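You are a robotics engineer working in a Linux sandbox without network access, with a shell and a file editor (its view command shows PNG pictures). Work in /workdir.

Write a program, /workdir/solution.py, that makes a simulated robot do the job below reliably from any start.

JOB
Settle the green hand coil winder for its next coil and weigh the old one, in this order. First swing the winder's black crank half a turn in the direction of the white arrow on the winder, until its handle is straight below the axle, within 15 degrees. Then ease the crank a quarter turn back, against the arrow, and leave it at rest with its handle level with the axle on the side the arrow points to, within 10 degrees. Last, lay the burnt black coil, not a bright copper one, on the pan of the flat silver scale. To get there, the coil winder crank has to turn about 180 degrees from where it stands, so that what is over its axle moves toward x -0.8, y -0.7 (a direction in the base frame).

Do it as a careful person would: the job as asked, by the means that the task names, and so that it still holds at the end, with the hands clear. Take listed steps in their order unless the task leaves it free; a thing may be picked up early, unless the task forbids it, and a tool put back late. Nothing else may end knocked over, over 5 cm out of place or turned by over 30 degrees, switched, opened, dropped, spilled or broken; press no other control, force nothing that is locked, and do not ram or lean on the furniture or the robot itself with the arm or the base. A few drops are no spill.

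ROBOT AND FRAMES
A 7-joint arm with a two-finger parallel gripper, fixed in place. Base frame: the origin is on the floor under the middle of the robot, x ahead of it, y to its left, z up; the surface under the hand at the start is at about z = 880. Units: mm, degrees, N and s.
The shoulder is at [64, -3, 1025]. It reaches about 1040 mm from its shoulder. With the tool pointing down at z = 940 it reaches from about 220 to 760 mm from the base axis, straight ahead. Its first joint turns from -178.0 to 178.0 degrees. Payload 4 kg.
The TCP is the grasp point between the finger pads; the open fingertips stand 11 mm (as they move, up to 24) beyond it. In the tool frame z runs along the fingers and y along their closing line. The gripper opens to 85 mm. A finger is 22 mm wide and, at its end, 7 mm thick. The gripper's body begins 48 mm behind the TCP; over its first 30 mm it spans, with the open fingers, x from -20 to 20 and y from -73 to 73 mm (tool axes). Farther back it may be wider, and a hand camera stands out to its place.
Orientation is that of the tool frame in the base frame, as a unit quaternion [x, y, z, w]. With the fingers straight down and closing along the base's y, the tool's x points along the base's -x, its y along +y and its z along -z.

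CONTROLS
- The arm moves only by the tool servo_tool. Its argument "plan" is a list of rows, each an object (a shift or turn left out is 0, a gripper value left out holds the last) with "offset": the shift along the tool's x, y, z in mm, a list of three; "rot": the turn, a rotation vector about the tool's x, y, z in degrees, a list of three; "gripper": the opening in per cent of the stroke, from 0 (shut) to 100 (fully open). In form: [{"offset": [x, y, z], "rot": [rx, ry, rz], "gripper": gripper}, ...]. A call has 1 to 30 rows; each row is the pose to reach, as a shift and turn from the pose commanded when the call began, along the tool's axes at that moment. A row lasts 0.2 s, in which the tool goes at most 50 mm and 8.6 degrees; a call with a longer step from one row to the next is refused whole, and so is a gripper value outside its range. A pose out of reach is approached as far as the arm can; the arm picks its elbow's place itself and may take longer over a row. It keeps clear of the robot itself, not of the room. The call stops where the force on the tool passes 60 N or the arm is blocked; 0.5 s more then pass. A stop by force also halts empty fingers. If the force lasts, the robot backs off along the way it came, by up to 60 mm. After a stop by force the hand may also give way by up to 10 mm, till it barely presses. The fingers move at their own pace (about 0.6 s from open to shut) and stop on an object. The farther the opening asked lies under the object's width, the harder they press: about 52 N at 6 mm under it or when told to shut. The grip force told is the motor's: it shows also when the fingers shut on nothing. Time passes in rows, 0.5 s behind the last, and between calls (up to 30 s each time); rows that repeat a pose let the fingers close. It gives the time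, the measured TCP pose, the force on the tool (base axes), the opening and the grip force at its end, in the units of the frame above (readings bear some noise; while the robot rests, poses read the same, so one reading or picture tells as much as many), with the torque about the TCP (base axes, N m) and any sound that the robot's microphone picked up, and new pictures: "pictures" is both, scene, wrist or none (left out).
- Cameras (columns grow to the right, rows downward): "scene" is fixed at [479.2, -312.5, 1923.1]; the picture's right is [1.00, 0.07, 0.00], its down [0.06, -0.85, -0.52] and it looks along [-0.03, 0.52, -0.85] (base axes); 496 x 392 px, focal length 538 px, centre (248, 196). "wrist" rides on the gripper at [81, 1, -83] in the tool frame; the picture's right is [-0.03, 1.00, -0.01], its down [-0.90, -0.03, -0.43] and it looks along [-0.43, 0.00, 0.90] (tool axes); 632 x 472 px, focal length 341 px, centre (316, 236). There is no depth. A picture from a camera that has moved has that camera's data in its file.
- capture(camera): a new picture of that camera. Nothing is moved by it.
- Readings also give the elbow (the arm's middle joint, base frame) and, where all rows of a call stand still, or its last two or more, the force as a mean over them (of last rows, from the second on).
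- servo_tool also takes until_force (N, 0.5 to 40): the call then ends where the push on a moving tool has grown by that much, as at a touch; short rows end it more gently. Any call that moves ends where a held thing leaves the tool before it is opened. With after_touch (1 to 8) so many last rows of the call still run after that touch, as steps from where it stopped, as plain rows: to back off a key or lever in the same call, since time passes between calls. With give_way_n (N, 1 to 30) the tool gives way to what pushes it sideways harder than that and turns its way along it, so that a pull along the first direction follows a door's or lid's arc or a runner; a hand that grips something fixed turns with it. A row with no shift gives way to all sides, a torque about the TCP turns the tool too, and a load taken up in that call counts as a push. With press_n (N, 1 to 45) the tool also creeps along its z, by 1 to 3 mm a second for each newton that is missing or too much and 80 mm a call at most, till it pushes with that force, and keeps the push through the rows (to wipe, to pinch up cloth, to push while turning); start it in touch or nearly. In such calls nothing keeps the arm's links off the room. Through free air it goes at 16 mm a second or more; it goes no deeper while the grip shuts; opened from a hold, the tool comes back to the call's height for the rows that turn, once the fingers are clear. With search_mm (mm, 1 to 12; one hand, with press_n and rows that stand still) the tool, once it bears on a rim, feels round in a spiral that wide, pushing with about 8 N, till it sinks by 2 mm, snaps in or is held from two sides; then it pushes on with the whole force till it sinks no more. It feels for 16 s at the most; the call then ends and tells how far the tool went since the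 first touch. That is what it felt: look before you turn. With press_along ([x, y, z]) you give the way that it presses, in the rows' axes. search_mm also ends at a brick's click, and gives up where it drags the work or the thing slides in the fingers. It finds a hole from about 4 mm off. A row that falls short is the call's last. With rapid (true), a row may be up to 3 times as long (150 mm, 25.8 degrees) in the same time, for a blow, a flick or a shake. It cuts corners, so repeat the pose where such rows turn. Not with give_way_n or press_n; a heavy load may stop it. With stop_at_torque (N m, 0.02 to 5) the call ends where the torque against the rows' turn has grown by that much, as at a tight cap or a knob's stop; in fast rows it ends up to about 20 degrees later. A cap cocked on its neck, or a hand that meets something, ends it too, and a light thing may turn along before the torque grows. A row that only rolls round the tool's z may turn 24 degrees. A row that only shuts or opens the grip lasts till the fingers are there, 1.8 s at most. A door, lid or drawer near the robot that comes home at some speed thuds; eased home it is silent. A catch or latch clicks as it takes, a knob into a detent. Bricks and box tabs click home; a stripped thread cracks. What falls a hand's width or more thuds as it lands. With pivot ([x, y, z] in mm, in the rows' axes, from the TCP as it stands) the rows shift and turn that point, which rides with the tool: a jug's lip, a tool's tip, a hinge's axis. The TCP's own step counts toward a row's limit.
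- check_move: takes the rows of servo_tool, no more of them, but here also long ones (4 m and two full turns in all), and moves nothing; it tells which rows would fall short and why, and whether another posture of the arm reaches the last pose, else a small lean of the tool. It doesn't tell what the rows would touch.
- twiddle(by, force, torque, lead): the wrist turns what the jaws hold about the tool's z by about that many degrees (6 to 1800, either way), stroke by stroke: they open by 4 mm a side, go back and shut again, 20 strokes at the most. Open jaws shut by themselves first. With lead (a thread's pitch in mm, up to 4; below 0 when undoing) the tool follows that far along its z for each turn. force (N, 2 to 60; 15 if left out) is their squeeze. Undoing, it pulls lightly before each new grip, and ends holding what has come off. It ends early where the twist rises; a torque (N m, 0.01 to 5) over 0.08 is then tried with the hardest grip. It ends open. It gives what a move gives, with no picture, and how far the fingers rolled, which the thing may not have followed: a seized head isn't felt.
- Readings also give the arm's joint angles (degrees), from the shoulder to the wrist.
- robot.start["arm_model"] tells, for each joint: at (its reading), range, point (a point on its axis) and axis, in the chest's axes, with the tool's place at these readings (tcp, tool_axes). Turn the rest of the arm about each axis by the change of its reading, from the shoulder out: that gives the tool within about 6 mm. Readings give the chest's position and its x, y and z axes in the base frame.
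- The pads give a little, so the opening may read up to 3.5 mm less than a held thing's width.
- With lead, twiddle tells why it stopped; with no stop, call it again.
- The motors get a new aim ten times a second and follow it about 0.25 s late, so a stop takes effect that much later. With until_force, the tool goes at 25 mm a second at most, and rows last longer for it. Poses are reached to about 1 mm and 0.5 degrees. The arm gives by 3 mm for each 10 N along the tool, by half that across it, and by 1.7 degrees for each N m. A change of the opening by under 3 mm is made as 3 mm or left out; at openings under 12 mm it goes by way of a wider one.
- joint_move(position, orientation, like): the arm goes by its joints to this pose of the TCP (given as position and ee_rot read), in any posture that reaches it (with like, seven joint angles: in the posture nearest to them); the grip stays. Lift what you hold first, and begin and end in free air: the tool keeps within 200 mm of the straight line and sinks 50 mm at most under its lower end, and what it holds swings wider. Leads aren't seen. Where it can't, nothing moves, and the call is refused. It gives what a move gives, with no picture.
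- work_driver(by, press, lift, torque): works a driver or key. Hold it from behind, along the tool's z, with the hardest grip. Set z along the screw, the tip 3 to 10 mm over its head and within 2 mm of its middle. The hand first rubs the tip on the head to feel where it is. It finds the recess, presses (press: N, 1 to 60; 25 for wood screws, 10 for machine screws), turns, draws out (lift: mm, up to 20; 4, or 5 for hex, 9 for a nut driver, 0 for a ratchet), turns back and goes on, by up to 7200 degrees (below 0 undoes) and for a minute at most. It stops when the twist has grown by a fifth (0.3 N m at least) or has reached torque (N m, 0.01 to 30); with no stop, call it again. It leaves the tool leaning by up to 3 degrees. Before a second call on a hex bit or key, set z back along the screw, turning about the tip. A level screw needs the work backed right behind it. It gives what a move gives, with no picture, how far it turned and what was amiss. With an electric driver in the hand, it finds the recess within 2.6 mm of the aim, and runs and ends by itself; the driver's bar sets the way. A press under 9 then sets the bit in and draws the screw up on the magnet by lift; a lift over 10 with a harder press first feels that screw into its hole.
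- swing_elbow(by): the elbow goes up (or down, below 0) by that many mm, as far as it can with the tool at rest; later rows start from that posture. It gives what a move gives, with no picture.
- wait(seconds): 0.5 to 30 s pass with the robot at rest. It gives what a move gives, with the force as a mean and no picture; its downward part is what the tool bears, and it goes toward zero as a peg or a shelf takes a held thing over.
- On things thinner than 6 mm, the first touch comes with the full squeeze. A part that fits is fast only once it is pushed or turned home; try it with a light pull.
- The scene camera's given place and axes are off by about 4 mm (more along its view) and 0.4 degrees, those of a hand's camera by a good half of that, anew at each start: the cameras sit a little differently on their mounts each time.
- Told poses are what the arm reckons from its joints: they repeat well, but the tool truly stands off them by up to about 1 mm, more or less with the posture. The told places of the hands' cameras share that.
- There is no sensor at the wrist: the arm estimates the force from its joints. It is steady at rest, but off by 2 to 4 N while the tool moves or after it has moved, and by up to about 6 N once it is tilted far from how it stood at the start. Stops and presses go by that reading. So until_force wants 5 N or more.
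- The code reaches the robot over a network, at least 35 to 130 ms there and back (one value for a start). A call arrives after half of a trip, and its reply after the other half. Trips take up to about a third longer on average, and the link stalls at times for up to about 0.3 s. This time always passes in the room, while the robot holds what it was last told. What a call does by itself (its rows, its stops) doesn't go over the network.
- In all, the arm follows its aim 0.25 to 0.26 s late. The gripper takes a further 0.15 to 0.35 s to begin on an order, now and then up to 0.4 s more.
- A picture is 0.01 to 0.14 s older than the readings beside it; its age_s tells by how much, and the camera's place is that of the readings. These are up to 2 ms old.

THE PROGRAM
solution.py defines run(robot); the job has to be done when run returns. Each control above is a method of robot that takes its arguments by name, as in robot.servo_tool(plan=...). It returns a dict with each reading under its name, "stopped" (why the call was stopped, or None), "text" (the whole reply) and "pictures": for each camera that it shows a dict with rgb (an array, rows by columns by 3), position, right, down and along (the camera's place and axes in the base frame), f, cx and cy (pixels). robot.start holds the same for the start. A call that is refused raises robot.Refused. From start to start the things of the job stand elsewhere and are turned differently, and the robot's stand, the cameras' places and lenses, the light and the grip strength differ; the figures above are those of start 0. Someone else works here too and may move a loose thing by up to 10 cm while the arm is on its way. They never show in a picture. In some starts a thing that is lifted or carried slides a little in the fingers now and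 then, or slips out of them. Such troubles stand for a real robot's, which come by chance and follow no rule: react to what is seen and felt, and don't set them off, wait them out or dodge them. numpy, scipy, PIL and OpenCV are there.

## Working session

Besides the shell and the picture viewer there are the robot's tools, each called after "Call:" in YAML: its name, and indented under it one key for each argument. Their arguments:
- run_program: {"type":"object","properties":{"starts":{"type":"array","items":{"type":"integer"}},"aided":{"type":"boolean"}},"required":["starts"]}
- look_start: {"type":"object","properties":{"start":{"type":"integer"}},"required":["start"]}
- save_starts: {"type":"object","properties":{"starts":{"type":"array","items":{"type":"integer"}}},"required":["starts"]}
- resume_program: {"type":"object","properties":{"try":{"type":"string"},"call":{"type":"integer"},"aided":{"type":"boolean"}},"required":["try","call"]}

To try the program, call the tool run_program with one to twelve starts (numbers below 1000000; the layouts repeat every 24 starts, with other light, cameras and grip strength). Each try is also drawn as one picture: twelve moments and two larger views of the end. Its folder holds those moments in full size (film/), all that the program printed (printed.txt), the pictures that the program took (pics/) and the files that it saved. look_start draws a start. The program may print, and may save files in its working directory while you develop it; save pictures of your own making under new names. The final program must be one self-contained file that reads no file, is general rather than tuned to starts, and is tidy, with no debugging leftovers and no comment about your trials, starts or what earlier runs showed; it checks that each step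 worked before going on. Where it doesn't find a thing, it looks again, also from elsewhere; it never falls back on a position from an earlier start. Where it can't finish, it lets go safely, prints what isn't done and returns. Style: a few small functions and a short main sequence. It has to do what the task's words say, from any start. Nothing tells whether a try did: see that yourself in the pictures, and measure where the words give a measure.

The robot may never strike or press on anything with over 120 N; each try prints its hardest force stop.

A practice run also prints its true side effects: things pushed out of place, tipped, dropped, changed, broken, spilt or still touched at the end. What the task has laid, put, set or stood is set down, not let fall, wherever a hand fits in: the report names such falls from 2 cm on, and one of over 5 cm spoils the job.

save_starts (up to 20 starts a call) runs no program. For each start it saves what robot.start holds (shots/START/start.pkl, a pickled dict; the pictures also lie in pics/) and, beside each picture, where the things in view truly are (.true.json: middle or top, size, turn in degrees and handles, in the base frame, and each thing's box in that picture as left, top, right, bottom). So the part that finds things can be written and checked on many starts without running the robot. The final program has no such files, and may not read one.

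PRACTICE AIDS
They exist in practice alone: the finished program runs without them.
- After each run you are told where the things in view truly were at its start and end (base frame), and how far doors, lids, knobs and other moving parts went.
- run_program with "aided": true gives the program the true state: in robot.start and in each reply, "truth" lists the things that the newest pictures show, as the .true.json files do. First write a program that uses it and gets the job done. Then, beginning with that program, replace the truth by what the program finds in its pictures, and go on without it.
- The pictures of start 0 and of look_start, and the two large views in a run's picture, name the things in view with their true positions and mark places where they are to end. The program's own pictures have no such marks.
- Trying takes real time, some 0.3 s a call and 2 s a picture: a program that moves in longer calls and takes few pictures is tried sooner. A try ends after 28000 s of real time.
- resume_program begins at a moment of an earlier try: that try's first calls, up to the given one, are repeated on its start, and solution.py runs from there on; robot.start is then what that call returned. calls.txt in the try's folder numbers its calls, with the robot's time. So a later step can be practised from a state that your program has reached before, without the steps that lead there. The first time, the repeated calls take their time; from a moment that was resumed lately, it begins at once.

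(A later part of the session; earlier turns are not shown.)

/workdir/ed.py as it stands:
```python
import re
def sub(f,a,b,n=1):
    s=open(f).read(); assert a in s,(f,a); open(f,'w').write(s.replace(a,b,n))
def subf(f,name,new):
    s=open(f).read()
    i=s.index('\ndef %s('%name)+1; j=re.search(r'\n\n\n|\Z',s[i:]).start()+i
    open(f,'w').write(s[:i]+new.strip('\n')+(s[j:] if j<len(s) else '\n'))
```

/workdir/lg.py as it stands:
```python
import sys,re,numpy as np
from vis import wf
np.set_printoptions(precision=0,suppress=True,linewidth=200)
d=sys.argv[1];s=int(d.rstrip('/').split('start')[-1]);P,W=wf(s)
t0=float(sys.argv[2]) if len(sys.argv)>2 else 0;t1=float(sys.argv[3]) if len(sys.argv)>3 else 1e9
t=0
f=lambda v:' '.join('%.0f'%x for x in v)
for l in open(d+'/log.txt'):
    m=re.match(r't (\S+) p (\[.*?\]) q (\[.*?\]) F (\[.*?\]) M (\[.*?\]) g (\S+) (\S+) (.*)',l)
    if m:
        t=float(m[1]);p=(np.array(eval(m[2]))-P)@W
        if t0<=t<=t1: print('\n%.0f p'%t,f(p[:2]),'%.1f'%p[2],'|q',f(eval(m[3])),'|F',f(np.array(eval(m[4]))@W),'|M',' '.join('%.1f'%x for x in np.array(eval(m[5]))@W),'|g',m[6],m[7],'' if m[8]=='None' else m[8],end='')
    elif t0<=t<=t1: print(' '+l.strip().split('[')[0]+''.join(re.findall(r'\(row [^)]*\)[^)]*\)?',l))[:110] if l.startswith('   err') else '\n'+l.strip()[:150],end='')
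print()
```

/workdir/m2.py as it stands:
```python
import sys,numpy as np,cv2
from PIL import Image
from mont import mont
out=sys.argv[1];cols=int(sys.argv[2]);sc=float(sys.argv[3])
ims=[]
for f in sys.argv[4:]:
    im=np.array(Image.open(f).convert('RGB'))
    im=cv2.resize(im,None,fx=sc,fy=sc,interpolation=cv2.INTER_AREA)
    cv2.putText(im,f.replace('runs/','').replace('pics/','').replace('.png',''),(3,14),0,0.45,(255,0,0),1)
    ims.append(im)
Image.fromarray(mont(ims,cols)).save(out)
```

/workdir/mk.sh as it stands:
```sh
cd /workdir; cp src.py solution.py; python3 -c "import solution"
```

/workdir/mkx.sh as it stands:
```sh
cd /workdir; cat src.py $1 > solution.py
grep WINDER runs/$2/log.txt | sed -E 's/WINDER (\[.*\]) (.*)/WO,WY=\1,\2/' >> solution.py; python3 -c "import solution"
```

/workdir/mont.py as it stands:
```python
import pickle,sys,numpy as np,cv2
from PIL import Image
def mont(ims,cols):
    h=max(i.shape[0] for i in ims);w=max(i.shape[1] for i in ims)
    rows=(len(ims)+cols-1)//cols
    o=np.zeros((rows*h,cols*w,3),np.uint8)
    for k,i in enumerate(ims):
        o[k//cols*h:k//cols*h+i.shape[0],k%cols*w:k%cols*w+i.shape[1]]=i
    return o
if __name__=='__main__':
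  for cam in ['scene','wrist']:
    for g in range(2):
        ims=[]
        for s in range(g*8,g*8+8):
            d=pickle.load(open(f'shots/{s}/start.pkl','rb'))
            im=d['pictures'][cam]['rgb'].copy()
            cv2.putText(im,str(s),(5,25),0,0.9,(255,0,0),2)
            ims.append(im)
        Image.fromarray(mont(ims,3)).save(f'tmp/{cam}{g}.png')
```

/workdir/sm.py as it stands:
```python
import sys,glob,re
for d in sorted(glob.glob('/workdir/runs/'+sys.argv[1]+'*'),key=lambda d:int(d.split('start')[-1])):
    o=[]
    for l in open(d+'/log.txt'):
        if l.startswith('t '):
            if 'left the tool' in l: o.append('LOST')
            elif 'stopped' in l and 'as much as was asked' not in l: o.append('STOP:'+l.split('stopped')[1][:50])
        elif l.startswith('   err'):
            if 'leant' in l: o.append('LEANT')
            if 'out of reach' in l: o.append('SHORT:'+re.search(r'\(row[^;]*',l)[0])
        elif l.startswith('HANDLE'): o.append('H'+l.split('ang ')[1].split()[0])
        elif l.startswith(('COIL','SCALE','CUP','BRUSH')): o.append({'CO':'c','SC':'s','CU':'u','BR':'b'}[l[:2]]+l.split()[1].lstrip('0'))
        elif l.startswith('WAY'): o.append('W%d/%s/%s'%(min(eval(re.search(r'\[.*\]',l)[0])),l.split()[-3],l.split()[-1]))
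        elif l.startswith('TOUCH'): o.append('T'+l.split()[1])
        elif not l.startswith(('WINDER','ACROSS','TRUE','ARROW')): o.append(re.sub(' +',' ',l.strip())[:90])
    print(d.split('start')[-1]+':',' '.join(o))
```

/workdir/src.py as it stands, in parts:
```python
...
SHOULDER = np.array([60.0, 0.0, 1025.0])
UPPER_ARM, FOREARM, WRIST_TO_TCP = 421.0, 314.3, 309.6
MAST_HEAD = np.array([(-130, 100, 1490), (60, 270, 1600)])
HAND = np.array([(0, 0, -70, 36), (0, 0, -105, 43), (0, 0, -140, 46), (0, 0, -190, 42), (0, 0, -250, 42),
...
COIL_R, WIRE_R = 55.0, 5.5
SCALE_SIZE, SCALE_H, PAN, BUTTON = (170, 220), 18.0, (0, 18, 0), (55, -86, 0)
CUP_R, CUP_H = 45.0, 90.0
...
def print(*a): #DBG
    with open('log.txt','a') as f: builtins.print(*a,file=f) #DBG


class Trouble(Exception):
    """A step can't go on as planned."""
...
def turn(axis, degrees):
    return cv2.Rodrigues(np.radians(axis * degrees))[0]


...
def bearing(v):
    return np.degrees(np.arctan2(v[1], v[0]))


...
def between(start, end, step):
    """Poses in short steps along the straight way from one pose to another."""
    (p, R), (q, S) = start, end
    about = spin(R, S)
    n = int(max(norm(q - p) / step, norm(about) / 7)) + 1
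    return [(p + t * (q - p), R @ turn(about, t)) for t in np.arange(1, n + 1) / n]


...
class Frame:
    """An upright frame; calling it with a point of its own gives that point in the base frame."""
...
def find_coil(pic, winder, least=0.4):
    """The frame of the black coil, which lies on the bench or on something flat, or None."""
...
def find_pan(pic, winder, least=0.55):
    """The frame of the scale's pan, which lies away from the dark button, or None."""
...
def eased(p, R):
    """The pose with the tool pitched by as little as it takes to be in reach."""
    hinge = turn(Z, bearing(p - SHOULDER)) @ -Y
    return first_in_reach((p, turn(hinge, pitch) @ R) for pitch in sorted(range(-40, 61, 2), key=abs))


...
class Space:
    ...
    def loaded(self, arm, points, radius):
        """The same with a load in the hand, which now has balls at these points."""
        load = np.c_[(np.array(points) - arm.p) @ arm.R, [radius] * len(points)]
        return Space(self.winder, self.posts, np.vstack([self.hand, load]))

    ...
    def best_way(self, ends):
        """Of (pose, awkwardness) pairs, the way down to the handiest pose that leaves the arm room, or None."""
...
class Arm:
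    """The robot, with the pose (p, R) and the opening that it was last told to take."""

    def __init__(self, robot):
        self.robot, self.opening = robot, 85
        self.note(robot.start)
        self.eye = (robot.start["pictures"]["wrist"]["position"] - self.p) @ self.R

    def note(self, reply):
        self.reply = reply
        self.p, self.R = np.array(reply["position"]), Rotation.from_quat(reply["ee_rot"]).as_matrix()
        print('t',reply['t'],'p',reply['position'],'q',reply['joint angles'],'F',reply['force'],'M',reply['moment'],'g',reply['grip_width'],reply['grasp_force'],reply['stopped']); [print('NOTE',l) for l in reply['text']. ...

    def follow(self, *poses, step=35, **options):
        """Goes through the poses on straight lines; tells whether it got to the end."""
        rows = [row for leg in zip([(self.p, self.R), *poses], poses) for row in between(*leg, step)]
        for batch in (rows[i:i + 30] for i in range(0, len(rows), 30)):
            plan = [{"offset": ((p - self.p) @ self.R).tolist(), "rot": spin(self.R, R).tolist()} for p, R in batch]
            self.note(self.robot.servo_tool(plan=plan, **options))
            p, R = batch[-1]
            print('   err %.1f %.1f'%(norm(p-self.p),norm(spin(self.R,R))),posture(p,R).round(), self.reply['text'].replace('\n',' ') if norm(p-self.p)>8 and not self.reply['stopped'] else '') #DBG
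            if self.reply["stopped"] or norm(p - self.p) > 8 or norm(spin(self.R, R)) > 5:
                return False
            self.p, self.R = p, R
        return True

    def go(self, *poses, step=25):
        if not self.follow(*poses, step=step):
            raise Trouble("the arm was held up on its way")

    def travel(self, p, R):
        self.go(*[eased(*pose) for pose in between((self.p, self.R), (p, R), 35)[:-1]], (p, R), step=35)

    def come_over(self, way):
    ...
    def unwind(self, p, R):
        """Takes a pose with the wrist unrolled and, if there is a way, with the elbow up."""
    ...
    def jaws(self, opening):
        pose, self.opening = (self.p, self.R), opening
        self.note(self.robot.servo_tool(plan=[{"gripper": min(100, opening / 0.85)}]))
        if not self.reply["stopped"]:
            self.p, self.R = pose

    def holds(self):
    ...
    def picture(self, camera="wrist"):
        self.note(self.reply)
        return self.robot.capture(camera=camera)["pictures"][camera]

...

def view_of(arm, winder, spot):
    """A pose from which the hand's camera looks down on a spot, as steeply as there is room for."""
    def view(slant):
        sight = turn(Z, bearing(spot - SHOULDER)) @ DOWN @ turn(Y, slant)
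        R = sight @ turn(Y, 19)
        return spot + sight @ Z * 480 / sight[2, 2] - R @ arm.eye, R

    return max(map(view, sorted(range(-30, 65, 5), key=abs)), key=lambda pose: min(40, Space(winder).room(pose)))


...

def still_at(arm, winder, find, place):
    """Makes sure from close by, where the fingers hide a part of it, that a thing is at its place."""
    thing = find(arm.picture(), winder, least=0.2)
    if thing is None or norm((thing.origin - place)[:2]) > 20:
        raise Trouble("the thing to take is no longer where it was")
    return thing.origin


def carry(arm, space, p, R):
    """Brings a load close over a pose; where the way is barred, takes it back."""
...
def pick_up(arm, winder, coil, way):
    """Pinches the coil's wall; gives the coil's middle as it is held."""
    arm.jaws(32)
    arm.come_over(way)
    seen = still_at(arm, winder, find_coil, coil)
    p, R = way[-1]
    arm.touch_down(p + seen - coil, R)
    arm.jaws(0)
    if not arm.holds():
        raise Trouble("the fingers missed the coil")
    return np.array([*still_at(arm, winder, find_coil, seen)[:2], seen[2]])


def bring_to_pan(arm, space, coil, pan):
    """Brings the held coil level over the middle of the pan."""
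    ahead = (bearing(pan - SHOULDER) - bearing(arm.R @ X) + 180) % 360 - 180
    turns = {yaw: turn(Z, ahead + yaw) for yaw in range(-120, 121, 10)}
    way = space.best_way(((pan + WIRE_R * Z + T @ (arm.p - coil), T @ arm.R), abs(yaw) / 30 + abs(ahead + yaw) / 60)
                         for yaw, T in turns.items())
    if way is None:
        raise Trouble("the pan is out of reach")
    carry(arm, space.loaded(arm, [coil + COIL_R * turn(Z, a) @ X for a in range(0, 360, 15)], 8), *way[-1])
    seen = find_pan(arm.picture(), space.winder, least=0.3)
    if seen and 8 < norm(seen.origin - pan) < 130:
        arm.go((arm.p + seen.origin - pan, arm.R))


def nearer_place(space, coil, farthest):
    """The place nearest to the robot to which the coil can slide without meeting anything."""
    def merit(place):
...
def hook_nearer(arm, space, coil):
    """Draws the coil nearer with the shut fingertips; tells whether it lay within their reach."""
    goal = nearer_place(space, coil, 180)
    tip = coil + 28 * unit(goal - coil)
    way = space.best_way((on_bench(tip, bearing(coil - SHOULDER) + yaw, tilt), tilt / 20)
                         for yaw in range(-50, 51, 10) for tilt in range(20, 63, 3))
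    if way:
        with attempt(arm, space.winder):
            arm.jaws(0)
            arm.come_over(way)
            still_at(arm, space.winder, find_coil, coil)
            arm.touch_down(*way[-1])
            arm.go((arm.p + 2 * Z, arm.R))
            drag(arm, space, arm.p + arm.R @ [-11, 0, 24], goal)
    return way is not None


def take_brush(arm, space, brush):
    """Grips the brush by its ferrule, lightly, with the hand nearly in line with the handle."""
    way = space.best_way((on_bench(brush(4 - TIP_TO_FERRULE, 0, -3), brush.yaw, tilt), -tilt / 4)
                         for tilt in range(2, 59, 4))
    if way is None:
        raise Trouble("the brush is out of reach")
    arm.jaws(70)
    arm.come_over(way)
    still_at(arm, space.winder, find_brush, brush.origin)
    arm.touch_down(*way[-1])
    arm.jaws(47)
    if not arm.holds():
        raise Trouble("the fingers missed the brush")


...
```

Call:
run_program:
  starts: [28,33,34,38,46,100]

```text
start 28: the program ran to its end; ended at 157 s after 95 calls; force stops 0; side effects: none; picture: runs/026_start28/film.png
truly, at the start (base frame, mm): coil winder crank middle [534.0, 364.0, 1054.0], turned to 0.0 degrees (shut 0.0, open 360.0); burnt black coil middle [887.0, 747.0, 883.0], turned 115.0 degrees; wire scale pan top [618.0, -43.0, 895.0], turned -77.0 degrees
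truly, at the end (base frame, mm): coil winder crank middle [527.0, 363.0, 1048.0], turned to 89.9 degrees (shut 0.0, open 360.0); burnt black coil middle [887.0, 747.0, 883.0], turned 115.0 degrees; wire scale pan top [618.0, -43.0, 895.0], turned -77.0 degrees; winder wire reel middle [771.0, 408.0, 978.0], turned to 89.9 degrees (shut 0.0, open 360.0); varnish brush middle [516.0, 645.0, 886.0], turned 178.0 degrees
truly, parts that move: coil winder crank turns from 0 (shut) to 360 (open) degrees: 0 at the start, -0.7 to 181.7 on the way, 89.9 at the end; winder wire reel turns from 0 (shut) to 360 (open) degrees: 0 at the start, -0.7 to 181.7 on the way, 89.9 at the end; turn counter hand turns from 0 (shut) to 360 (open) degrees: 0 at the start, 0 to 1.8 on the way, 0.9 at the end; wire scale tare button slides from 0 (shut) to 2 (open) mm: -0 at the start, -0 to -0 on the way, -0 at the end; vice jaw slides from 0 (shut) to 80 (open) mm: -0 at the start, -0 to -0 on the way, -0 at the end

start 33: the program ran to its end; ended at 140 s after 87 calls; force stops 0; side effects: none; picture: runs/026_start33/film.png
truly, at the start (base frame, mm): coil winder crank middle [284.0, 301.0, 1066.0], turned to 0.0 degrees (shut 0.0, open 360.0); burnt black coil middle [650.0, 459.0, 895.0], turned -167.0 degrees; wire scale pan top [414.0, -184.0, 907.0], turned -81.0 degrees; turn counter hand middle [243.0, 203.0, 1103.0], turned to 0.0 degrees (shut 0.0, open 360.0); winder wire reel middle [523.0, 329.0, 989.0], turned to 0.0 degrees (shut 0.0, open 360.0)
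truly, at the end (base frame, mm): coil winder crank middle [277.0, 301.0, 1059.0], turned to 90.8 degrees (shut 0.0, open 360.0); burnt black coil middle [412.0, -185.0, 913.0], turned 138.0 degrees; wire scale pan top [414.0, -184.0, 907.0], turned -81.0 degrees; winder wire reel middle [523.0, 329.0, 989.0], turned to 90.8 degrees (shut 0.0, open 360.0)
truly, parts that move: coil winder crank turns from 0 (shut) to 360 (open) degrees: 0 at the start, 0 to 179.7 on the way, 90.8 at the end; turn counter hand turns from 0 (shut) to 360 (open) degrees: 0 at the start, 0 to 1.8 on the way, 0.9 at the end; winder wire reel turns from 0 (shut) to 360 (open) degrees: 0 at the start, 0 to 179.7 on the way, 90.8 at the end; wire scale tare button slides from 0 (shut) to 2 (open) mm: -0 at the start, -0 to -0 on the way, -0 at the end; left side bench drawer slides from 0 (shut) to 415 (open) mm: 0 at the start, 0 to 0 on the way, 0 at the end; right side bench drawer slides from 0 (shut) to 415 (open) mm: 0 at the start, 0 to 0 on the way, 0 at the end

start 34: the program ran to its end; ended at 272 s after 150 calls; force stops 0; side effects: none; picture: runs/026_start34/film.png
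truly, at the start (base frame, mm): coil winder crank middle [437.0, 249.0, 1061.0], turned to 0.0 degrees (shut 0.0, open 360.0); burnt black coil middle [856.0, 483.0, 890.0], turned 50.0 degrees; wire scale pan top [612.0, -246.0, 903.0], turned -99.0 degrees; turn counter hand middle [402.0, 148.0, 1098.0], turned to 0.0 degrees (shut 0.0, open 360.0); winder wire reel middle [674.0, 291.0, 985.0], turned to 0.0 degrees (shut 0.0, open 360.0)
truly, at the end (base frame, mm): coil winder crank middle [430.0, 248.0, 1055.0], turned to 90.4 degrees (shut 0.0, open 360.0); burnt black coil middle [608.0, -248.0, 908.0], turned -39.0 degrees; wire scale pan top [612.0, -246.0, 903.0], turned -99.0 degrees; winder wire reel middle [674.0, 291.0, 985.0], turned to 90.4 degrees (shut 0.0, open 360.0)
truly, parts that move: coil winder crank turns from 0 (shut) to 360 (open) degrees: 0 at the start, 0 to 179.5 on the way, 90.4 at the end; turn counter hand turns from 0 (shut) to 360 (open) degrees: 0 at the start, 0 to 1.8 on the way, 0.9 at the end; winder wire reel turns from 0 (shut) to 360 (open) degrees: 0 at the start, 0 to 179.5 on the way, 90.4 at the end; wire scale tare button slides from 0 (shut) to 2 (open) mm: -0 at the start, -0 to -0 on the way, -0 at the end; socket switch turns from -7 (shut) to 7 (open) degrees: -7 at the start, -7 to -7 on the way, -7 at the end; baking oven door turns from 0 (shut) to 110 (open) degrees: 0 at the start, 0 to 0 on the way, 0 at the end

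start 38: the program ran to its end; ended at 178 s after 106 calls; force stops 0; side effects: none; picture: runs/026_start38/film.png
truly, at the start (base frame, mm): coil winder crank middle [550.0, 101.0, 1050.0], turned to 0.0 degrees (shut 0.0, open 360.0); burnt black coil middle [870.0, -130.0, 879.0], turned -169.0 degrees; wire scale pan top [309.0, -358.0, 892.0], turned -144.0 degrees; turn counter hand middle [453.0, 59.0, 1087.0], turned to 0.0 degrees (shut 0.0, open 360.0); wire scale tare button middle [204.0, -306.0, 893.0], slid to -0.0 (shut 0.0, open 2.0); wire scale middle [299.0, -343.0, 883.0], turned -144.0 degrees
truly, at the end (base frame, mm): coil winder crank middle [546.0, 106.0, 1044.0], turned to 89.5 degrees (shut 0.0, open 360.0); burnt black coil middle [308.0, -356.0, 897.0], turned 154.0 degrees; wire scale pan top [310.0, -358.0, 892.0], turned -144.0 degrees; turn counter hand middle [452.0, 59.0, 1087.0], turned to 0.9 degrees (shut 0.0, open 360.0); winder wire reel middle [743.0, -44.0, 974.0], turned to 89.5 degrees (shut 0.0, open 360.0)
truly, parts that move: coil winder crank turns from 0 (shut) to 360 (open) degrees: 0 at the start, -0.5 to 180.4 on the way, 89.5 at the end; turn counter hand turns from 0 (shut) to 360 (open) degrees: 0 at the start, 0 to 1.8 on the way, 0.9 at the end; wire scale tare button slides from 0 (shut) to 2 (open) mm: -0 at the start, -0 to -0 on the way, -0 at the end; winder wire reel turns from 0 (shut) to 360 (open) degrees: 0 at the start, -0.5 to 180.4 on the way, 89.5 at the end; socket switch turns from -7 (shut) to 7 (open) degrees: -7 at the start, -7 to -7 on the way, -7 at the end; second socket switch turns from -7 (shut) to 7 (open) degrees: 7 at the start, 7 to 7 on the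 way, 7 at the end; right side bench drawer slides from 0 (shut) to 415 (open) mm: 0 at the start, 0 to 0 on the way, 0 at the end; baking oven door turns from 0 (shut) to 110 (open) degrees: 0 at the start, 0 to 0 on the way, 0 at the end

start 46: the program ran to its end; ended at 158 s after 75 calls; force stops 0; side effects: none; picture: runs/026_start46/film.png
truly, at the start (base frame, mm): coil winder crank middle [476.0, 209.0, 1057.0], turned to 0.0 degrees (shut 0.0, open 360.0); burnt black coil middle [867.0, 522.0, 886.0], turned -21.0 degrees; wire scale pan top [618.0, -287.0, 899.0], turned -67.0 degrees; turn counter hand middle [442.0, 107.0, 1094.0], turned to 0.0 degrees (shut 0.0, open 360.0)
truly, at the end (base frame, mm): coil winder crank middle [470.0, 208.0, 1051.0], turned to 90.2 degrees (shut 0.0, open 360.0); burnt black coil middle [710.0, 438.0, 886.0], turned -30.0 degrees; wire scale pan top [618.0, -287.0, 899.0], turned -67.0 degrees; wire scale middle [601.0, -294.0, 890.0], turned -67.0 degrees; wire scale tare button middle [544.0, -378.0, 900.0], slid to -0.0 (shut 0.0, open 2.0)
truly, parts that move: coil winder crank turns from 0 (shut) to 360 (open) degrees: 0 at the start, 0 to 178.4 on the way, 90.2 at the end; turn counter hand turns from 0 (shut) to 360 (open) degrees: 0 at the start, 0 to 1.8 on the way, 0.9 at the end; winder wire reel turns from 0 (shut) to 360 (open) degrees: 0 at the start, 0 to 178.4 on the way, 90.2 at the end; wire scale tare button slides from 0 (shut) to 2 (open) mm: -0 at the start, -0 to -0 on the way, -0 at the end

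start 100: the program ran to its end; ended at 168 s after 95 calls; force stops 0; side effects: none; picture: runs/026_start100/film.png
truly, at the start (base frame, mm): coil winder crank middle [534.0, 364.0, 1054.0], turned to 0.0 degrees (shut 0.0, open 360.0); burnt black coil middle [887.0, 747.0, 883.0], turned 115.0 degrees; wire scale pan top [618.0, -43.0, 895.0], turned -77.0 degrees; turn counter hand middle [499.0, 263.0, 1091.0], turned to 0.0 degrees (shut 0.0, open 360.0); wire scale tare button middle [530.0, -120.0, 897.0], slid to -0.0 (shut 0.0, open 2.0); wire scale middle [601.0, -47.0, 886.0], turned -77.0 degrees
truly, at the end (base frame, mm): coil winder crank middle [527.0, 363.0, 1048.0], turned to 89.8 degrees (shut 0.0, open 360.0); burnt black coil middle [887.0, 747.0, 883.0], turned 115.0 degrees; wire scale pan top [618.0, -43.0, 895.0], turned -77.0 degrees; winder wire reel middle [771.0, 408.0, 978.0], turned to 89.8 degrees (shut 0.0, open 360.0); varnish brush middle [516.0, 645.0, 886.0], turned 178.0 degrees
truly, parts that move: coil winder crank turns from 0 (shut) to 360 (open) degrees: 0 at the start, 0 to 176.8 on the way, 89.8 at the end; turn counter hand turns from 0 (shut) to 360 (open) degrees: 0 at the start, 0 to 1.8 on the way, 0.9 at the end; wire scale tare button slides from 0 (shut) to 2 (open) mm: -0 at the start, -0 to -0 on the way, -0 at the end; winder wire reel turns from 0 (shut) to 360 (open) degrees: 0 at the start, 0 to 176.8 on the way, 89.8 at the end; vice jaw slides from 0 (shut) to 80 (open) mm: -0 at the start, -0 to -0 on the way, -0 at the end
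```

```bash
cd /workdir && python3 sm.py 026 | cut -c1-700
```

```text
28: H-0.6 H-178.4 H-178.0 H90.8 s.77 c.76 c.78 u.78 W-40/12/-3 W-40/20/-50 b.88 b.83 W28/58/-61 b.28 Attempt broken off: the thing to take is no longer where it was. b.82 W46/58/-58 b.28 Attempt broken off: the thing to take is no longer where it was. b.84 W46/58/-58 b.28 Attempt broken off: the thing to take is no longer where it was. b.83 Stopped: the coil is out of reach. Not done: lay the black coil on the scale; see that the
33: H0.3 H179.3 H179.4 H92.5 s.83 c.76 c.77 u.62 W29/30/-4 c.48 T1.0 c.43 W25/30/-8 s.39 T25.5 s.83 c.85 DONE [-1.8 -1.9 -3.5] H91.0
34: H0.2 H179.0 H178.9 H87.9 s.88 c.75 c.75 u.57 W5/48/7 W16/44/-1 c.43 Attempt broken off: the thing to take is no longer where it was. s.81 c.78 c.78 u.75 W17/48/-7 c.54 T1.5 c.49 W54/48/15 LOST Attempt broken off: the load didn't get to its place. s.88 c.78 u.68 W25/42/17 c.57 T1.9 c.53 W43/42/15 LOST NOTE heard: thud Attempt broken off: the load didn't get to its place. s.87 c.76 c.78 u.02 W31/30/-26 c.54 T2.3 c.48 W63/30/5 s.43 T29.2 s.87 c.79 u.08 W96/24/6 c.57 T11.7 c.50 W96/24/5 s.46 T27.2 s.87 c.84 DONE [-3.4 0.4 -3.5] H88.2
38: H-0.2 H-179.6 H-179.6 H89.4 s.93 c.82 c.80 u.25 W25/48/14 c.50 T-2.1 c.39 W30/48/27 s.40 T21.2 s.92 c.83 u.04 W86/12/8 c.64 T-0.7 c.39 W79/12/7 s.42 T23.1 s.93 c.88 DONE [-1.4 0.9 5.5] H89.9
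46: H0.0 H178.6 H178.6 H90.6 s.86 c.69 c.70 u.68 W8/60/-13 W26/59/-31 c.50 T-1.0 DRAG [-298. 251. -164.] [27, 41, 54, 62, 63, 68, 65, 59] Stopped: the arm was held up on its way. Not done: lay the black coil on the scale; see th
100: H-0.8 H177.2 H177.3 H89.1 s.83 c.76 c.78 u.62 W-40/12/-3 W-40/20/-50 b.89 b.74 W45/58/-58 b.31 Attempt broken off: the thing to take is no longer where it was. b.68 W45/58/-58 b.30 Attempt broken off: the thing to take is no longer where it was. b.65 W45/58/-58 b.32 Attempt broken off: the thing to take is no longer where it was. b.70 Stopped: the coil is out of reach. Not done: lay the black coil on the scale; see that the
```

```bash
cd /workdir && grep -h BRUSH runs/026_start{28,100}/log.txt | tr '\n' '|'; python3 lg.py runs/026_start46 140 | cut -c1-170; tail -4 runs/026_start46/log.txt | cut -c1-700; for s in 34 38; do grep -E "COIL|SCALE|TOUCH" runs/026_start$s/log.txt | sed 's/  */ /g'| tr '\n' '|'; echo; done; python3 m2.py tmp/a.png 3 0.7 $(ls runs/026_start28/pics/*wrist.png | tail -2 | head -1) $(ls runs/026_start38/pics/*wrist.png | sed -n 15,18p) $(ls runs/026_start34/pics/*wrist.png | tail -10 | head -1)
```

```text
BRUSH 0.88 [-364.  118. -158.] 0|BRUSH 0.83 [-355.  117. -158.] -3|BRUSH 0.28 [-362.  162. -158.] 0|BRUSH 0.82 [-364.  118. -158.] 0|BRUSH 0.28 [-362.  162. -158.] 0|BRUSH 0.84 [-364.  118. -158.] 0|BRUSH 0.28 [-362.  162. -158.] 0|BRUSH 0.83 [-362.  118. -158.] 0|BRUSH 0.89 [-370.  118. -158.] -1|BRUSH 0.74 [-370.  120. -158.] -1|BRUSH 0.31 [-355.  157. -158.] -4|BRUSH 0.68 [-370.  120. -158.] -1|BRUSH 0.30 [-355.  157. -158.] -4|BRUSH 0.65 [-370.  120. -158.] -1|BRUSH 0.32 [-366.  156. -158.] -1|BRUSH 0.70 [-370.  120. -158.] -1|
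140 p -360 377 -148.7 |q 40 74 -19 34 81 46 -82 |F -2 -3 1 |M 0.1 -0.4 -0.3 |g 0.0 11.9 stopped in row 16: the force on the tool changed by as much as was asked; the comm
TOUCH -1.0
141 p -360 377 -147.5 |q 40 74 -20 32 80 47 -80 |F -2 -2 0 |M 0.1 -0.3 -0.3 |g 0.0 12.0  err 1.0 0.8 
DRAG [-298.  251. -164.] [27, 41, 54, 62, 63, 68, 65, 59]
147 p -293 208 -141.3 |q 36 52 -25 70 71 55 -82 |F -1 -1 -0 |M 0.1 -0.3 -0.2 |g 0.0 12.3  err 2.3 0.7 
152 p -283 197 181.6 |q 43 46 -29 18 58 91 -37 |F -2 -1 -0 |M -0.0 -0.3 -0.3 |g 0.0 12.1  err 4.3 0.7 
153 p -283 197 181.8 |q 43 46 -29 18 58 91 -37 |F -2 -1 -1 |M -0.0 -0.3 -0.3 |g 84.7 0.0 
158 p 381 52 228.1 |q -32 35 -30 17 24 111 -4 |F -1 -1 0 |M 0.1 -0.2 -0.1 |g 84.7 0.0  err 8.2 0.4 
Stopped: the arm was held up on its way. Not done: lay the black coil on the scale; see that the crank is still level.
t 153.3 p [654.6, 411.0, 1232.8] q [43.1, 46.5, -29.1, 18.0, 57.7, 91.3, -36.7] F [-1.3, 1.6, -0.6] M [-0.33, -0.03, -0.28] g 84.7 0.0 None
t 158.0 p [573.0, -263.8, 1279.1] q [-32.3, 35.4, -30.0, 16.6, 24.2, 111.2, -4.3] F [-0.9, 1.2, 0.2] M [-0.16, -0.14, -0.09] g 84.7 0.0 None
   err 8.2 0.4 [-28.  30.   0.  26.  -0. 105.   0.] t: 158.0 position: [573.0, -263.8, 1279.1] ee_rot: [0.959, -0.231, 0.157, 0.04] force: [-0.9, 1.2, 0.2] moment: [-0.16, -0.14, -0.09] grip_width: 84.7 grasp_force: 0.0 joint angles: [-32.3, 35.4, -30.0, 16.6, 24.2, 111.2, -4.3] elbow: [259.9, -134.0, 1369.9] joints allow a turn about the tool's z of: [170.0, -180.0] chest position: [0.0, -0.0, 1024.8] chest axes: [[1.0, -0.0001, 0.0], [0.0001, 1.0, 0.0], [0.0, 0.0, 1.0]]
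Stopped: the arm was held up on its way. Not done: lay the black coil on the scale; see that the crank is still level.
SCALE 0.88 [ 411. 131. -152.] -15|COIL 0.75 [-296. 442. -164.]|COIL 0.75 [-296. 444. -164.]|COIL 0.43 [-334. 402. -156.]|SCALE 0.81 [ 411. 133. -152.] -15|COIL 0.78 [-352. 390. -164.]|COIL 0.78 [-352. 390. -164.]|COIL 0.54 [-352. 390. -164.]|TOUCH 1.5|COIL 0.49 [-354. 398. -164.]|SCALE 0.88 [ 411. 131. -152.] -15|COIL 0.78 [-318. 380. -164.]|COIL 0.57 [-320. 380. -164.]|TOUCH 1.9|COIL 0.53 [-326. 386. -164.]|SCALE 0.87 [ 411. 131. -152.] -15|COIL 0.76 [ 26. 370. -164.]|COIL 0.78 [ 28. 370. -164.]|COIL 0.54 [ 28. 370. -164.]|TOUCH 2.3|COIL 0.48 [ 34. 378. -164.]|SCALE 0.43 [ 399. 97. -152.] 165|TOUCH 29.2|SCALE 0.87 [ 411. 133. -152.] -15|COIL 0.79 [ 398. 96. -146.]|COIL 0.57 [ 398. 96. -156.]|TOUCH 11.7|COIL 0.50 [ 404. 104. -156.]|SCALE 0.46 [ 411. 131. -152.] -15|TOUCH 27.2|SCALE 0.87 [ 411. 133. -152.] -15|COIL 0.84 [ 410. 130. -156.]|
SCALE 0.93 [ 404. 130. -152.] -12|COIL 0.82 [-140. 392. -164.]|COIL 0.80 [-140. 392. -164.]|COIL 0.50 [-140. 394. -164.]|TOUCH -2.1|COIL 0.39 [-138. 392. -164.]|SCALE 0.40 [ 396. 92. -152.] 168|TOUCH 21.2|SCALE 0.92 [ 404. 130. -152.] -12|COIL 0.83 [ 396. 92. -146.]|COIL 0.64 [ 396. 92. -146.]|TOUCH -0.7|COIL 0.39 [ 396. 98. -155.]|SCALE 0.42 [ 404. 132. -152.] -12|TOUCH 23.1|SCALE 0.93 [ 404. 130. -152.] -12|COIL 0.88 [ 404. 128. -146.]|
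```

View /workdir/tmp/a.png

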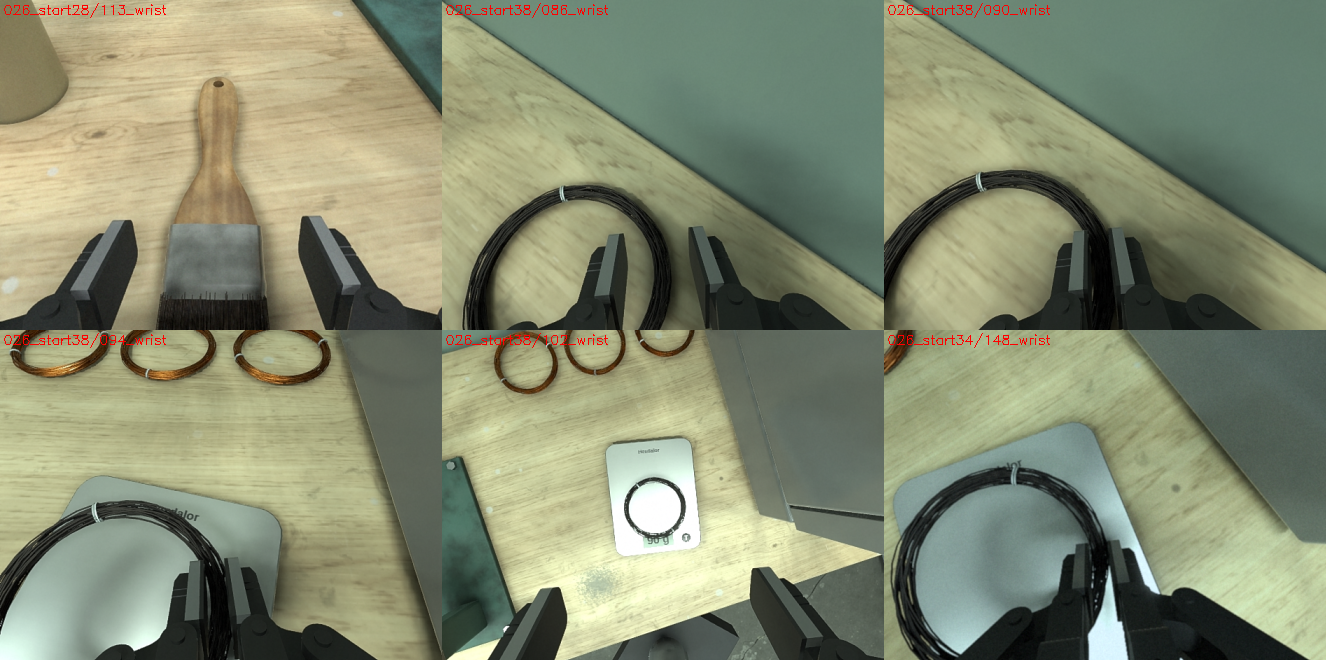

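```bash
cd /workdir && tail -3 runs/026_start46/calls.txt; cat > x_cmd.py <<'E'
def run(robot):
    arm=Arm(robot)
    winder=Frame(np.array(WO),WY)
    far=view_of(arm,winder,winder(409,95,-152))
    near=eased(far[0]*[0.75,0.75,1],far[1])
    for mode in ('none','capture','jaws','elbow'):
      for extra in (0,25):
        arm.follow(near);arm.note(arm.reply);arm.follow(near)
        goal=(far[0]+extra*Z,far[1])
        arm.follow(goal);e=np.array(arm.reply['position'])-goal[0]
        txt=[l for l in arm.reply['text'].splitlines() if 'reach' in l or 'command' in l]
        if mode=='capture': robot.capture(camera='wrist')
        if mode=='jaws': robot.servo_tool(plan=[{'gripper':50+extra}])
        if mode=='elbow': robot.swing_elbow(by=150)
        arm.p,arm.R=goal
        arm.follow(near)
        print('X',mode,extra,e.round(1),(np.array(arm.reply['position'])-near[0]).round(1),txt)
E
sh mkx.sh x_cmd.py 026_start46
```

```text
73 151.6 s servo_tool
74 153.3 s servo_tool
75 158.0 s servo_tool
```

Call:
resume_program:
  try: "026_start46"
  call: 89

```text
refused: call: 1 to 75 in that try
```

```bash
cd /workdir && grep "^X" runs/027_start46/log.txt | cut -c1-400; grep -h "   err" runs/02[356]*/log.txt runs/019*/log.txt | awk '$2>3 && $2<40' | cut -c1-70 | sort -k2 -n | tail -15
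```

```text
   err 15.7 0.2 [  6.  26.   0. 103.   2.  38.  -9.] 
   err 16.0 0.1 [15. 33.  0. 96. -6. 28. 11.] 
   err 16.0 0.5 [43. 48.  0. 69.  5. 34. -9.] 
   err 16.5 0.2 [ 35.  63.   0.  48.  18.  22. -23.] 
   err 16.6 0.8 [  76.   64.    0.   57.   68.   61. -111.] 
   err 16.9 0.3 [ 33.  62.   0.  47. -26.  34.  39.] 
   err 17.4 0.3 [ 14.  50.   0.  65.  24.  41. -48.] 
   err 18.6 1.8 [12. 43.  0. 16.  0. 89. -0.] t: 176.1 position: [775.
   err 26.7 0.2 [-32.  29.   0. 102.  -7.  25.  13.] 
   err 36.2 0.3 [ -89.   27.    0.  145. -120.   44.  171.] 
   err 36.8 0.0 [ -12.   35.    0.  135. -148.   45.  173.] 
   err 38.1 0.2 [-64.  22.   0. 116.  -4.  30.  12.] 
   err 38.7 0.6 [-85.  36.   0.  91.   1.  42.  -7.] 
   err 39.1 0.2 [-18.  17.   0. 121.   4.  31. -12.] 
   err 39.3 0.3 [-31.  33.   0.  97.  -6.  26.  12.] grep: runs/027_start46/log.txt: No such file or directory
```

Call:
resume_program:
  try: "026_start46"
  call: 75

```text
start 46: the program crashed; ended at 158 s after 0 calls; force stops 0; side effects: none; picture: runs/027_start46/film.png
truly, at the start (base frame, mm): coil winder crank middle [476.0, 209.0, 1057.0], turned to 0.0 degrees (shut 0.0, open 360.0); burnt black coil middle [867.0, 522.0, 886.0], turned -21.0 degrees; wire scale pan top [618.0, -287.0, 899.0], turned -67.0 degrees; turn counter hand middle [442.0, 107.0, 1094.0], turned to 0.0 degrees (shut 0.0, open 360.0)
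truly, at the end (base frame, mm): coil winder crank middle [470.0, 208.0, 1051.0], turned to 90.2 degrees (shut 0.0, open 360.0); burnt black coil middle [710.0, 438.0, 886.0], turned -30.0 degrees; wire scale pan top [618.0, -287.0, 899.0], turned -67.0 degrees; wire scale middle [601.0, -294.0, 890.0], turned -67.0 degrees; wire scale tare button middle [544.0, -378.0, 900.0], slid to -0.0 (shut 0.0, open 2.0)
truly, parts that move: coil winder crank turns from 0 (shut) to 360 (open) degrees: 0 at the start, 0 to 178.4 on the way, 90.2 at the end; turn counter hand turns from 0 (shut) to 360 (open) degrees: 0 at the start, 0 to 1.8 on the way, 0.9 at the end; winder wire reel turns from 0 (shut) to 360 (open) degrees: 0 at the start, 0 to 178.4 on the way, 90.2 at the end; wire scale tare button slides from 0 (shut) to 2 (open) mm: -0 at the start, -0 to -0 on the way, -0 at the end
Traceback (most recent call last):
  File "solution.py", line 779, in run
    arm=Arm(robot)
  File "solution.py", line 408, in __init__
    self.eye = (robot.start["pictures"]["wrist"]["position"] - self.p) @ self.R
                ~~~~~~~~~~~~~~~~~~~~~~~^^^^^^^^^
KeyError: 'wrist'
```

```bash
cd /workdir && grep "^X" runs/027_start46/log.txt | cut -c1-400
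```

```text
(no output)
```

```bash
cd /workdir && python3 - <<'E'
from ed import *
sub('src.py','''        self.eye = (robot.start["pictures"]["wrist"]["position"] - self.p) @ self.R
''','')
sub('src.py','R @ arm.eye','R @ EYE')
sub('src.py','MAST_HEAD = ','EYE = np.array([81.0, 0.0, -83.0])\nMAST_HEAD = ')
sub('src.py','view_of(arm, winder','view_of(winder',9)
sub('x_cmd.py','view_of(arm,','view_of(')
E
sh mkx.sh x_cmd.py 026_start46
```

```text
(no output)
```

Call:
resume_program:
  try: "026_start46"
  call: 75

```text
start 46: the program ran to its end; ended at 208 s after 38 calls; force stops 0; side effects: none; picture: runs/028_start46/film.png
truly, at the start (base frame, mm): coil winder crank middle [476.0, 209.0, 1057.0], turned to 0.0 degrees (shut 0.0, open 360.0); burnt black coil middle [867.0, 522.0, 886.0], turned -21.0 degrees; wire scale pan top [618.0, -287.0, 899.0], turned -67.0 degrees; turn counter hand middle [442.0, 107.0, 1094.0], turned to 0.0 degrees (shut 0.0, open 360.0)
truly, at the end (base frame, mm): coil winder crank middle [470.0, 208.0, 1051.0], turned to 90.2 degrees (shut 0.0, open 360.0); burnt black coil middle [710.0, 438.0, 886.0], turned -30.0 degrees; wire scale pan top [618.0, -287.0, 899.0], turned -67.0 degrees; turn counter hand middle [442.0, 107.0, 1094.0], turned to 0.9 degrees (shut 0.0, open 360.0); wire scale middle [601.0, -294.0, 890.0], turned -67.0 degrees; wire scale tare button middle [544.0, -378.0, 900.0], slid to -0.0 (shut 0.0, open 2.0)
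truly, parts that move: coil winder crank turns from 0 (shut) to 360 (open) degrees: 0 at the start, 0 to 90.2 on the way, 90.2 at the end; turn counter hand turns from 0 (shut) to 360 (open) degrees: 0 at the start, 0 to 0.9 on the way, 0.9 at the end; wire scale tare button slides from 0 (shut) to 2 (open) mm: -0 at the start, -0 to -0 on the way, -0 at the end
```

```bash
cd /workdir && grep "^X" runs/028_start46/log.txt | cut -c1-400
```

```text
X none 0 [ 0.1 -0.6 -0.5] [ 0.1 -0.2  0.1] []
X none 25 [-8.8  4.2 -2.2] [-9.1  3.4 -2.3] ['out of reach, approached as far as the arm can: row 5 (row 5: joint 6 at its end (1 is at the shoulder); short by 9.0 mm and 0.0 degrees)']
X capture 0 [-0.1  0.6  0.2] [ 0.1 -0.3 -0.8] []
X capture 25 [-8.1  4.5 -2.2] [-8.6  3.5 -2.3] ['out of reach, approached as far as the arm can: row 5 (row 5: joint 6 at its end (1 is at the shoulder); short by 10.0 mm and 0.0 degrees)']
X jaws 0 [-0.4 -0.1 -0.3] [-0.5 -0.4 -0.3] []
X jaws 25 [-7.8  3.7 -1.3] [-8.2  3.8 -1.8] ['out of reach, approached as far as the arm can: row 5 (row 5: joint 6 at its end (1 is at the shoulder); short by 8.0 mm and 0.0 degrees)']
X elbow 0 [-0.3 -0.6  0.4] [-0.6 -0.6  0.3] []
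X elbow 25 [-7.5  3.4 -2.3] [-7.8  3.5 -2.6] ['out of reach, approached as far as the arm can: row 5 (row 5: joint 6 at its end (1 is at the shoulder); short by 8.0 mm and 0.0 degrees)']
```

```bash
cd /workdir && grep -h HANDLE runs/026*/log.txt | awk '{print $NF}' | sort -n | sed -n '1,4p;$p' | tr '\n' ' '; grep -h ARROW runs/026*/log.txt | sort | tail -3; python3 - <<'E'
from ed import *
sub('src.py','''with the pose (p, R) and the opening that it was last told to take.''','''with its pose (p, R) and the opening that the jaws were last told to take.''')
sub('src.py','''norm(p - self.p) > 8 or''','''norm(p - self.p) > 12 or''')
sub('src.py','''                return False
            self.p, self.R = p, R
''','''                return False
''')
sub('src.py','''        pose, self.opening = (self.p, self.R), opening
''','''        self.opening = opening
''')
sub('src.py','''        if not self.reply["stopped"]:
            self.p, self.R = pose
''','')
sub('src.py','''        self.note(self.reply)
''','')
sub('src.py','''        self.go(*[eased(*pose) for pose in between((self.p, self.R), (p, R), 35)[:-1]], (p, R), step=35)
''','''        """Goes to a pose through free air, pitching the hand to stay in reach, or else by the joints."""
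        if not self.follow(*[eased(*pose) for pose in between((self.p, self.R), (p, R), 35)[:-1]], (p, R)):
            if self.reply["stopped"]:
                raise Trouble("the arm met something")
            print('UNWIND') #DBG
            self.unwind(p, R)
            self.go((p, R))
''')
subf('src.py','still_at','''
def coil_close_up(arm, winder, coil):
    """Makes sure from close by, where the fingers hide a part of it, that the coil is still there."""
    seen = find_coil(arm.picture(), winder, least=0.2)
    if seen is None or norm((seen.origin - coil)[:2]) > 20:
        raise Trouble("the coil has moved")
    return seen.origin
''')
sub('src.py','    still_at(arm, space.winder, find_brush, brush.origin)\n','')
sub('src.py','still_at(arm, winder, find_coil,','coil_close_up(arm, winder,',9)
sub('src.py','still_at(arm, space.winder, find_coil,','coil_close_up(arm, space.winder,',9)
subf('src.py','bring_to_pan','''
def bring_to_pan(arm, space, coil, pan):
    """Brings the held coil level over the middle of the pan, following the scale if it has been moved."""
    ahead = (bearing(pan.origin - SHOULDER) - bearing(arm.R @ X) + 180) % 360 - 180
    turns = {yaw: turn(Z, ahead + yaw) for yaw in range(-120, 121, 10)}
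    way = space.best_way(((pan(0, 0, WIRE_R) + T @ (arm.p - coil), T @ arm.R), abs(yaw) / 30 + abs(ahead + yaw) / 60)
                         for yaw, T in turns.items())
    if way is None:
        raise Trouble("the pan is out of reach")
    carry(arm, space.loaded(arm, [coil + COIL_R * turn(Z, a) @ X for a in range(0, 360, 15)], 8), *way[-1])
    seen = find_pan(arm.picture(), space.winder, least=0.3) or pan
    shift = seen(*-PAN) - pan(*-PAN)
    if 12 < norm(shift) < 130:
        print('SHIFT',shift.round()) #DBG
        arm.go((arm.p + shift, arm.R))
''')
sub('src.py','SCALE_SIZE, SCALE_H, PAN, BUTTON = (170, 220), 18.0, (0, 18, 0), (55, -86, 0)','SCALE_SIZE, SCALE_H = (170, 220), 18.0\nPAN, BUTTON = np.array([(0, 18, 0), (55, -86, 0)])  # from the middle of the scale\'s top')
E
sh mk.sh
```

```text
0.336 0.339 0.351 0.368 0.555 ARROW 0.029
ARROW 0.030
ARROW 0.034
```

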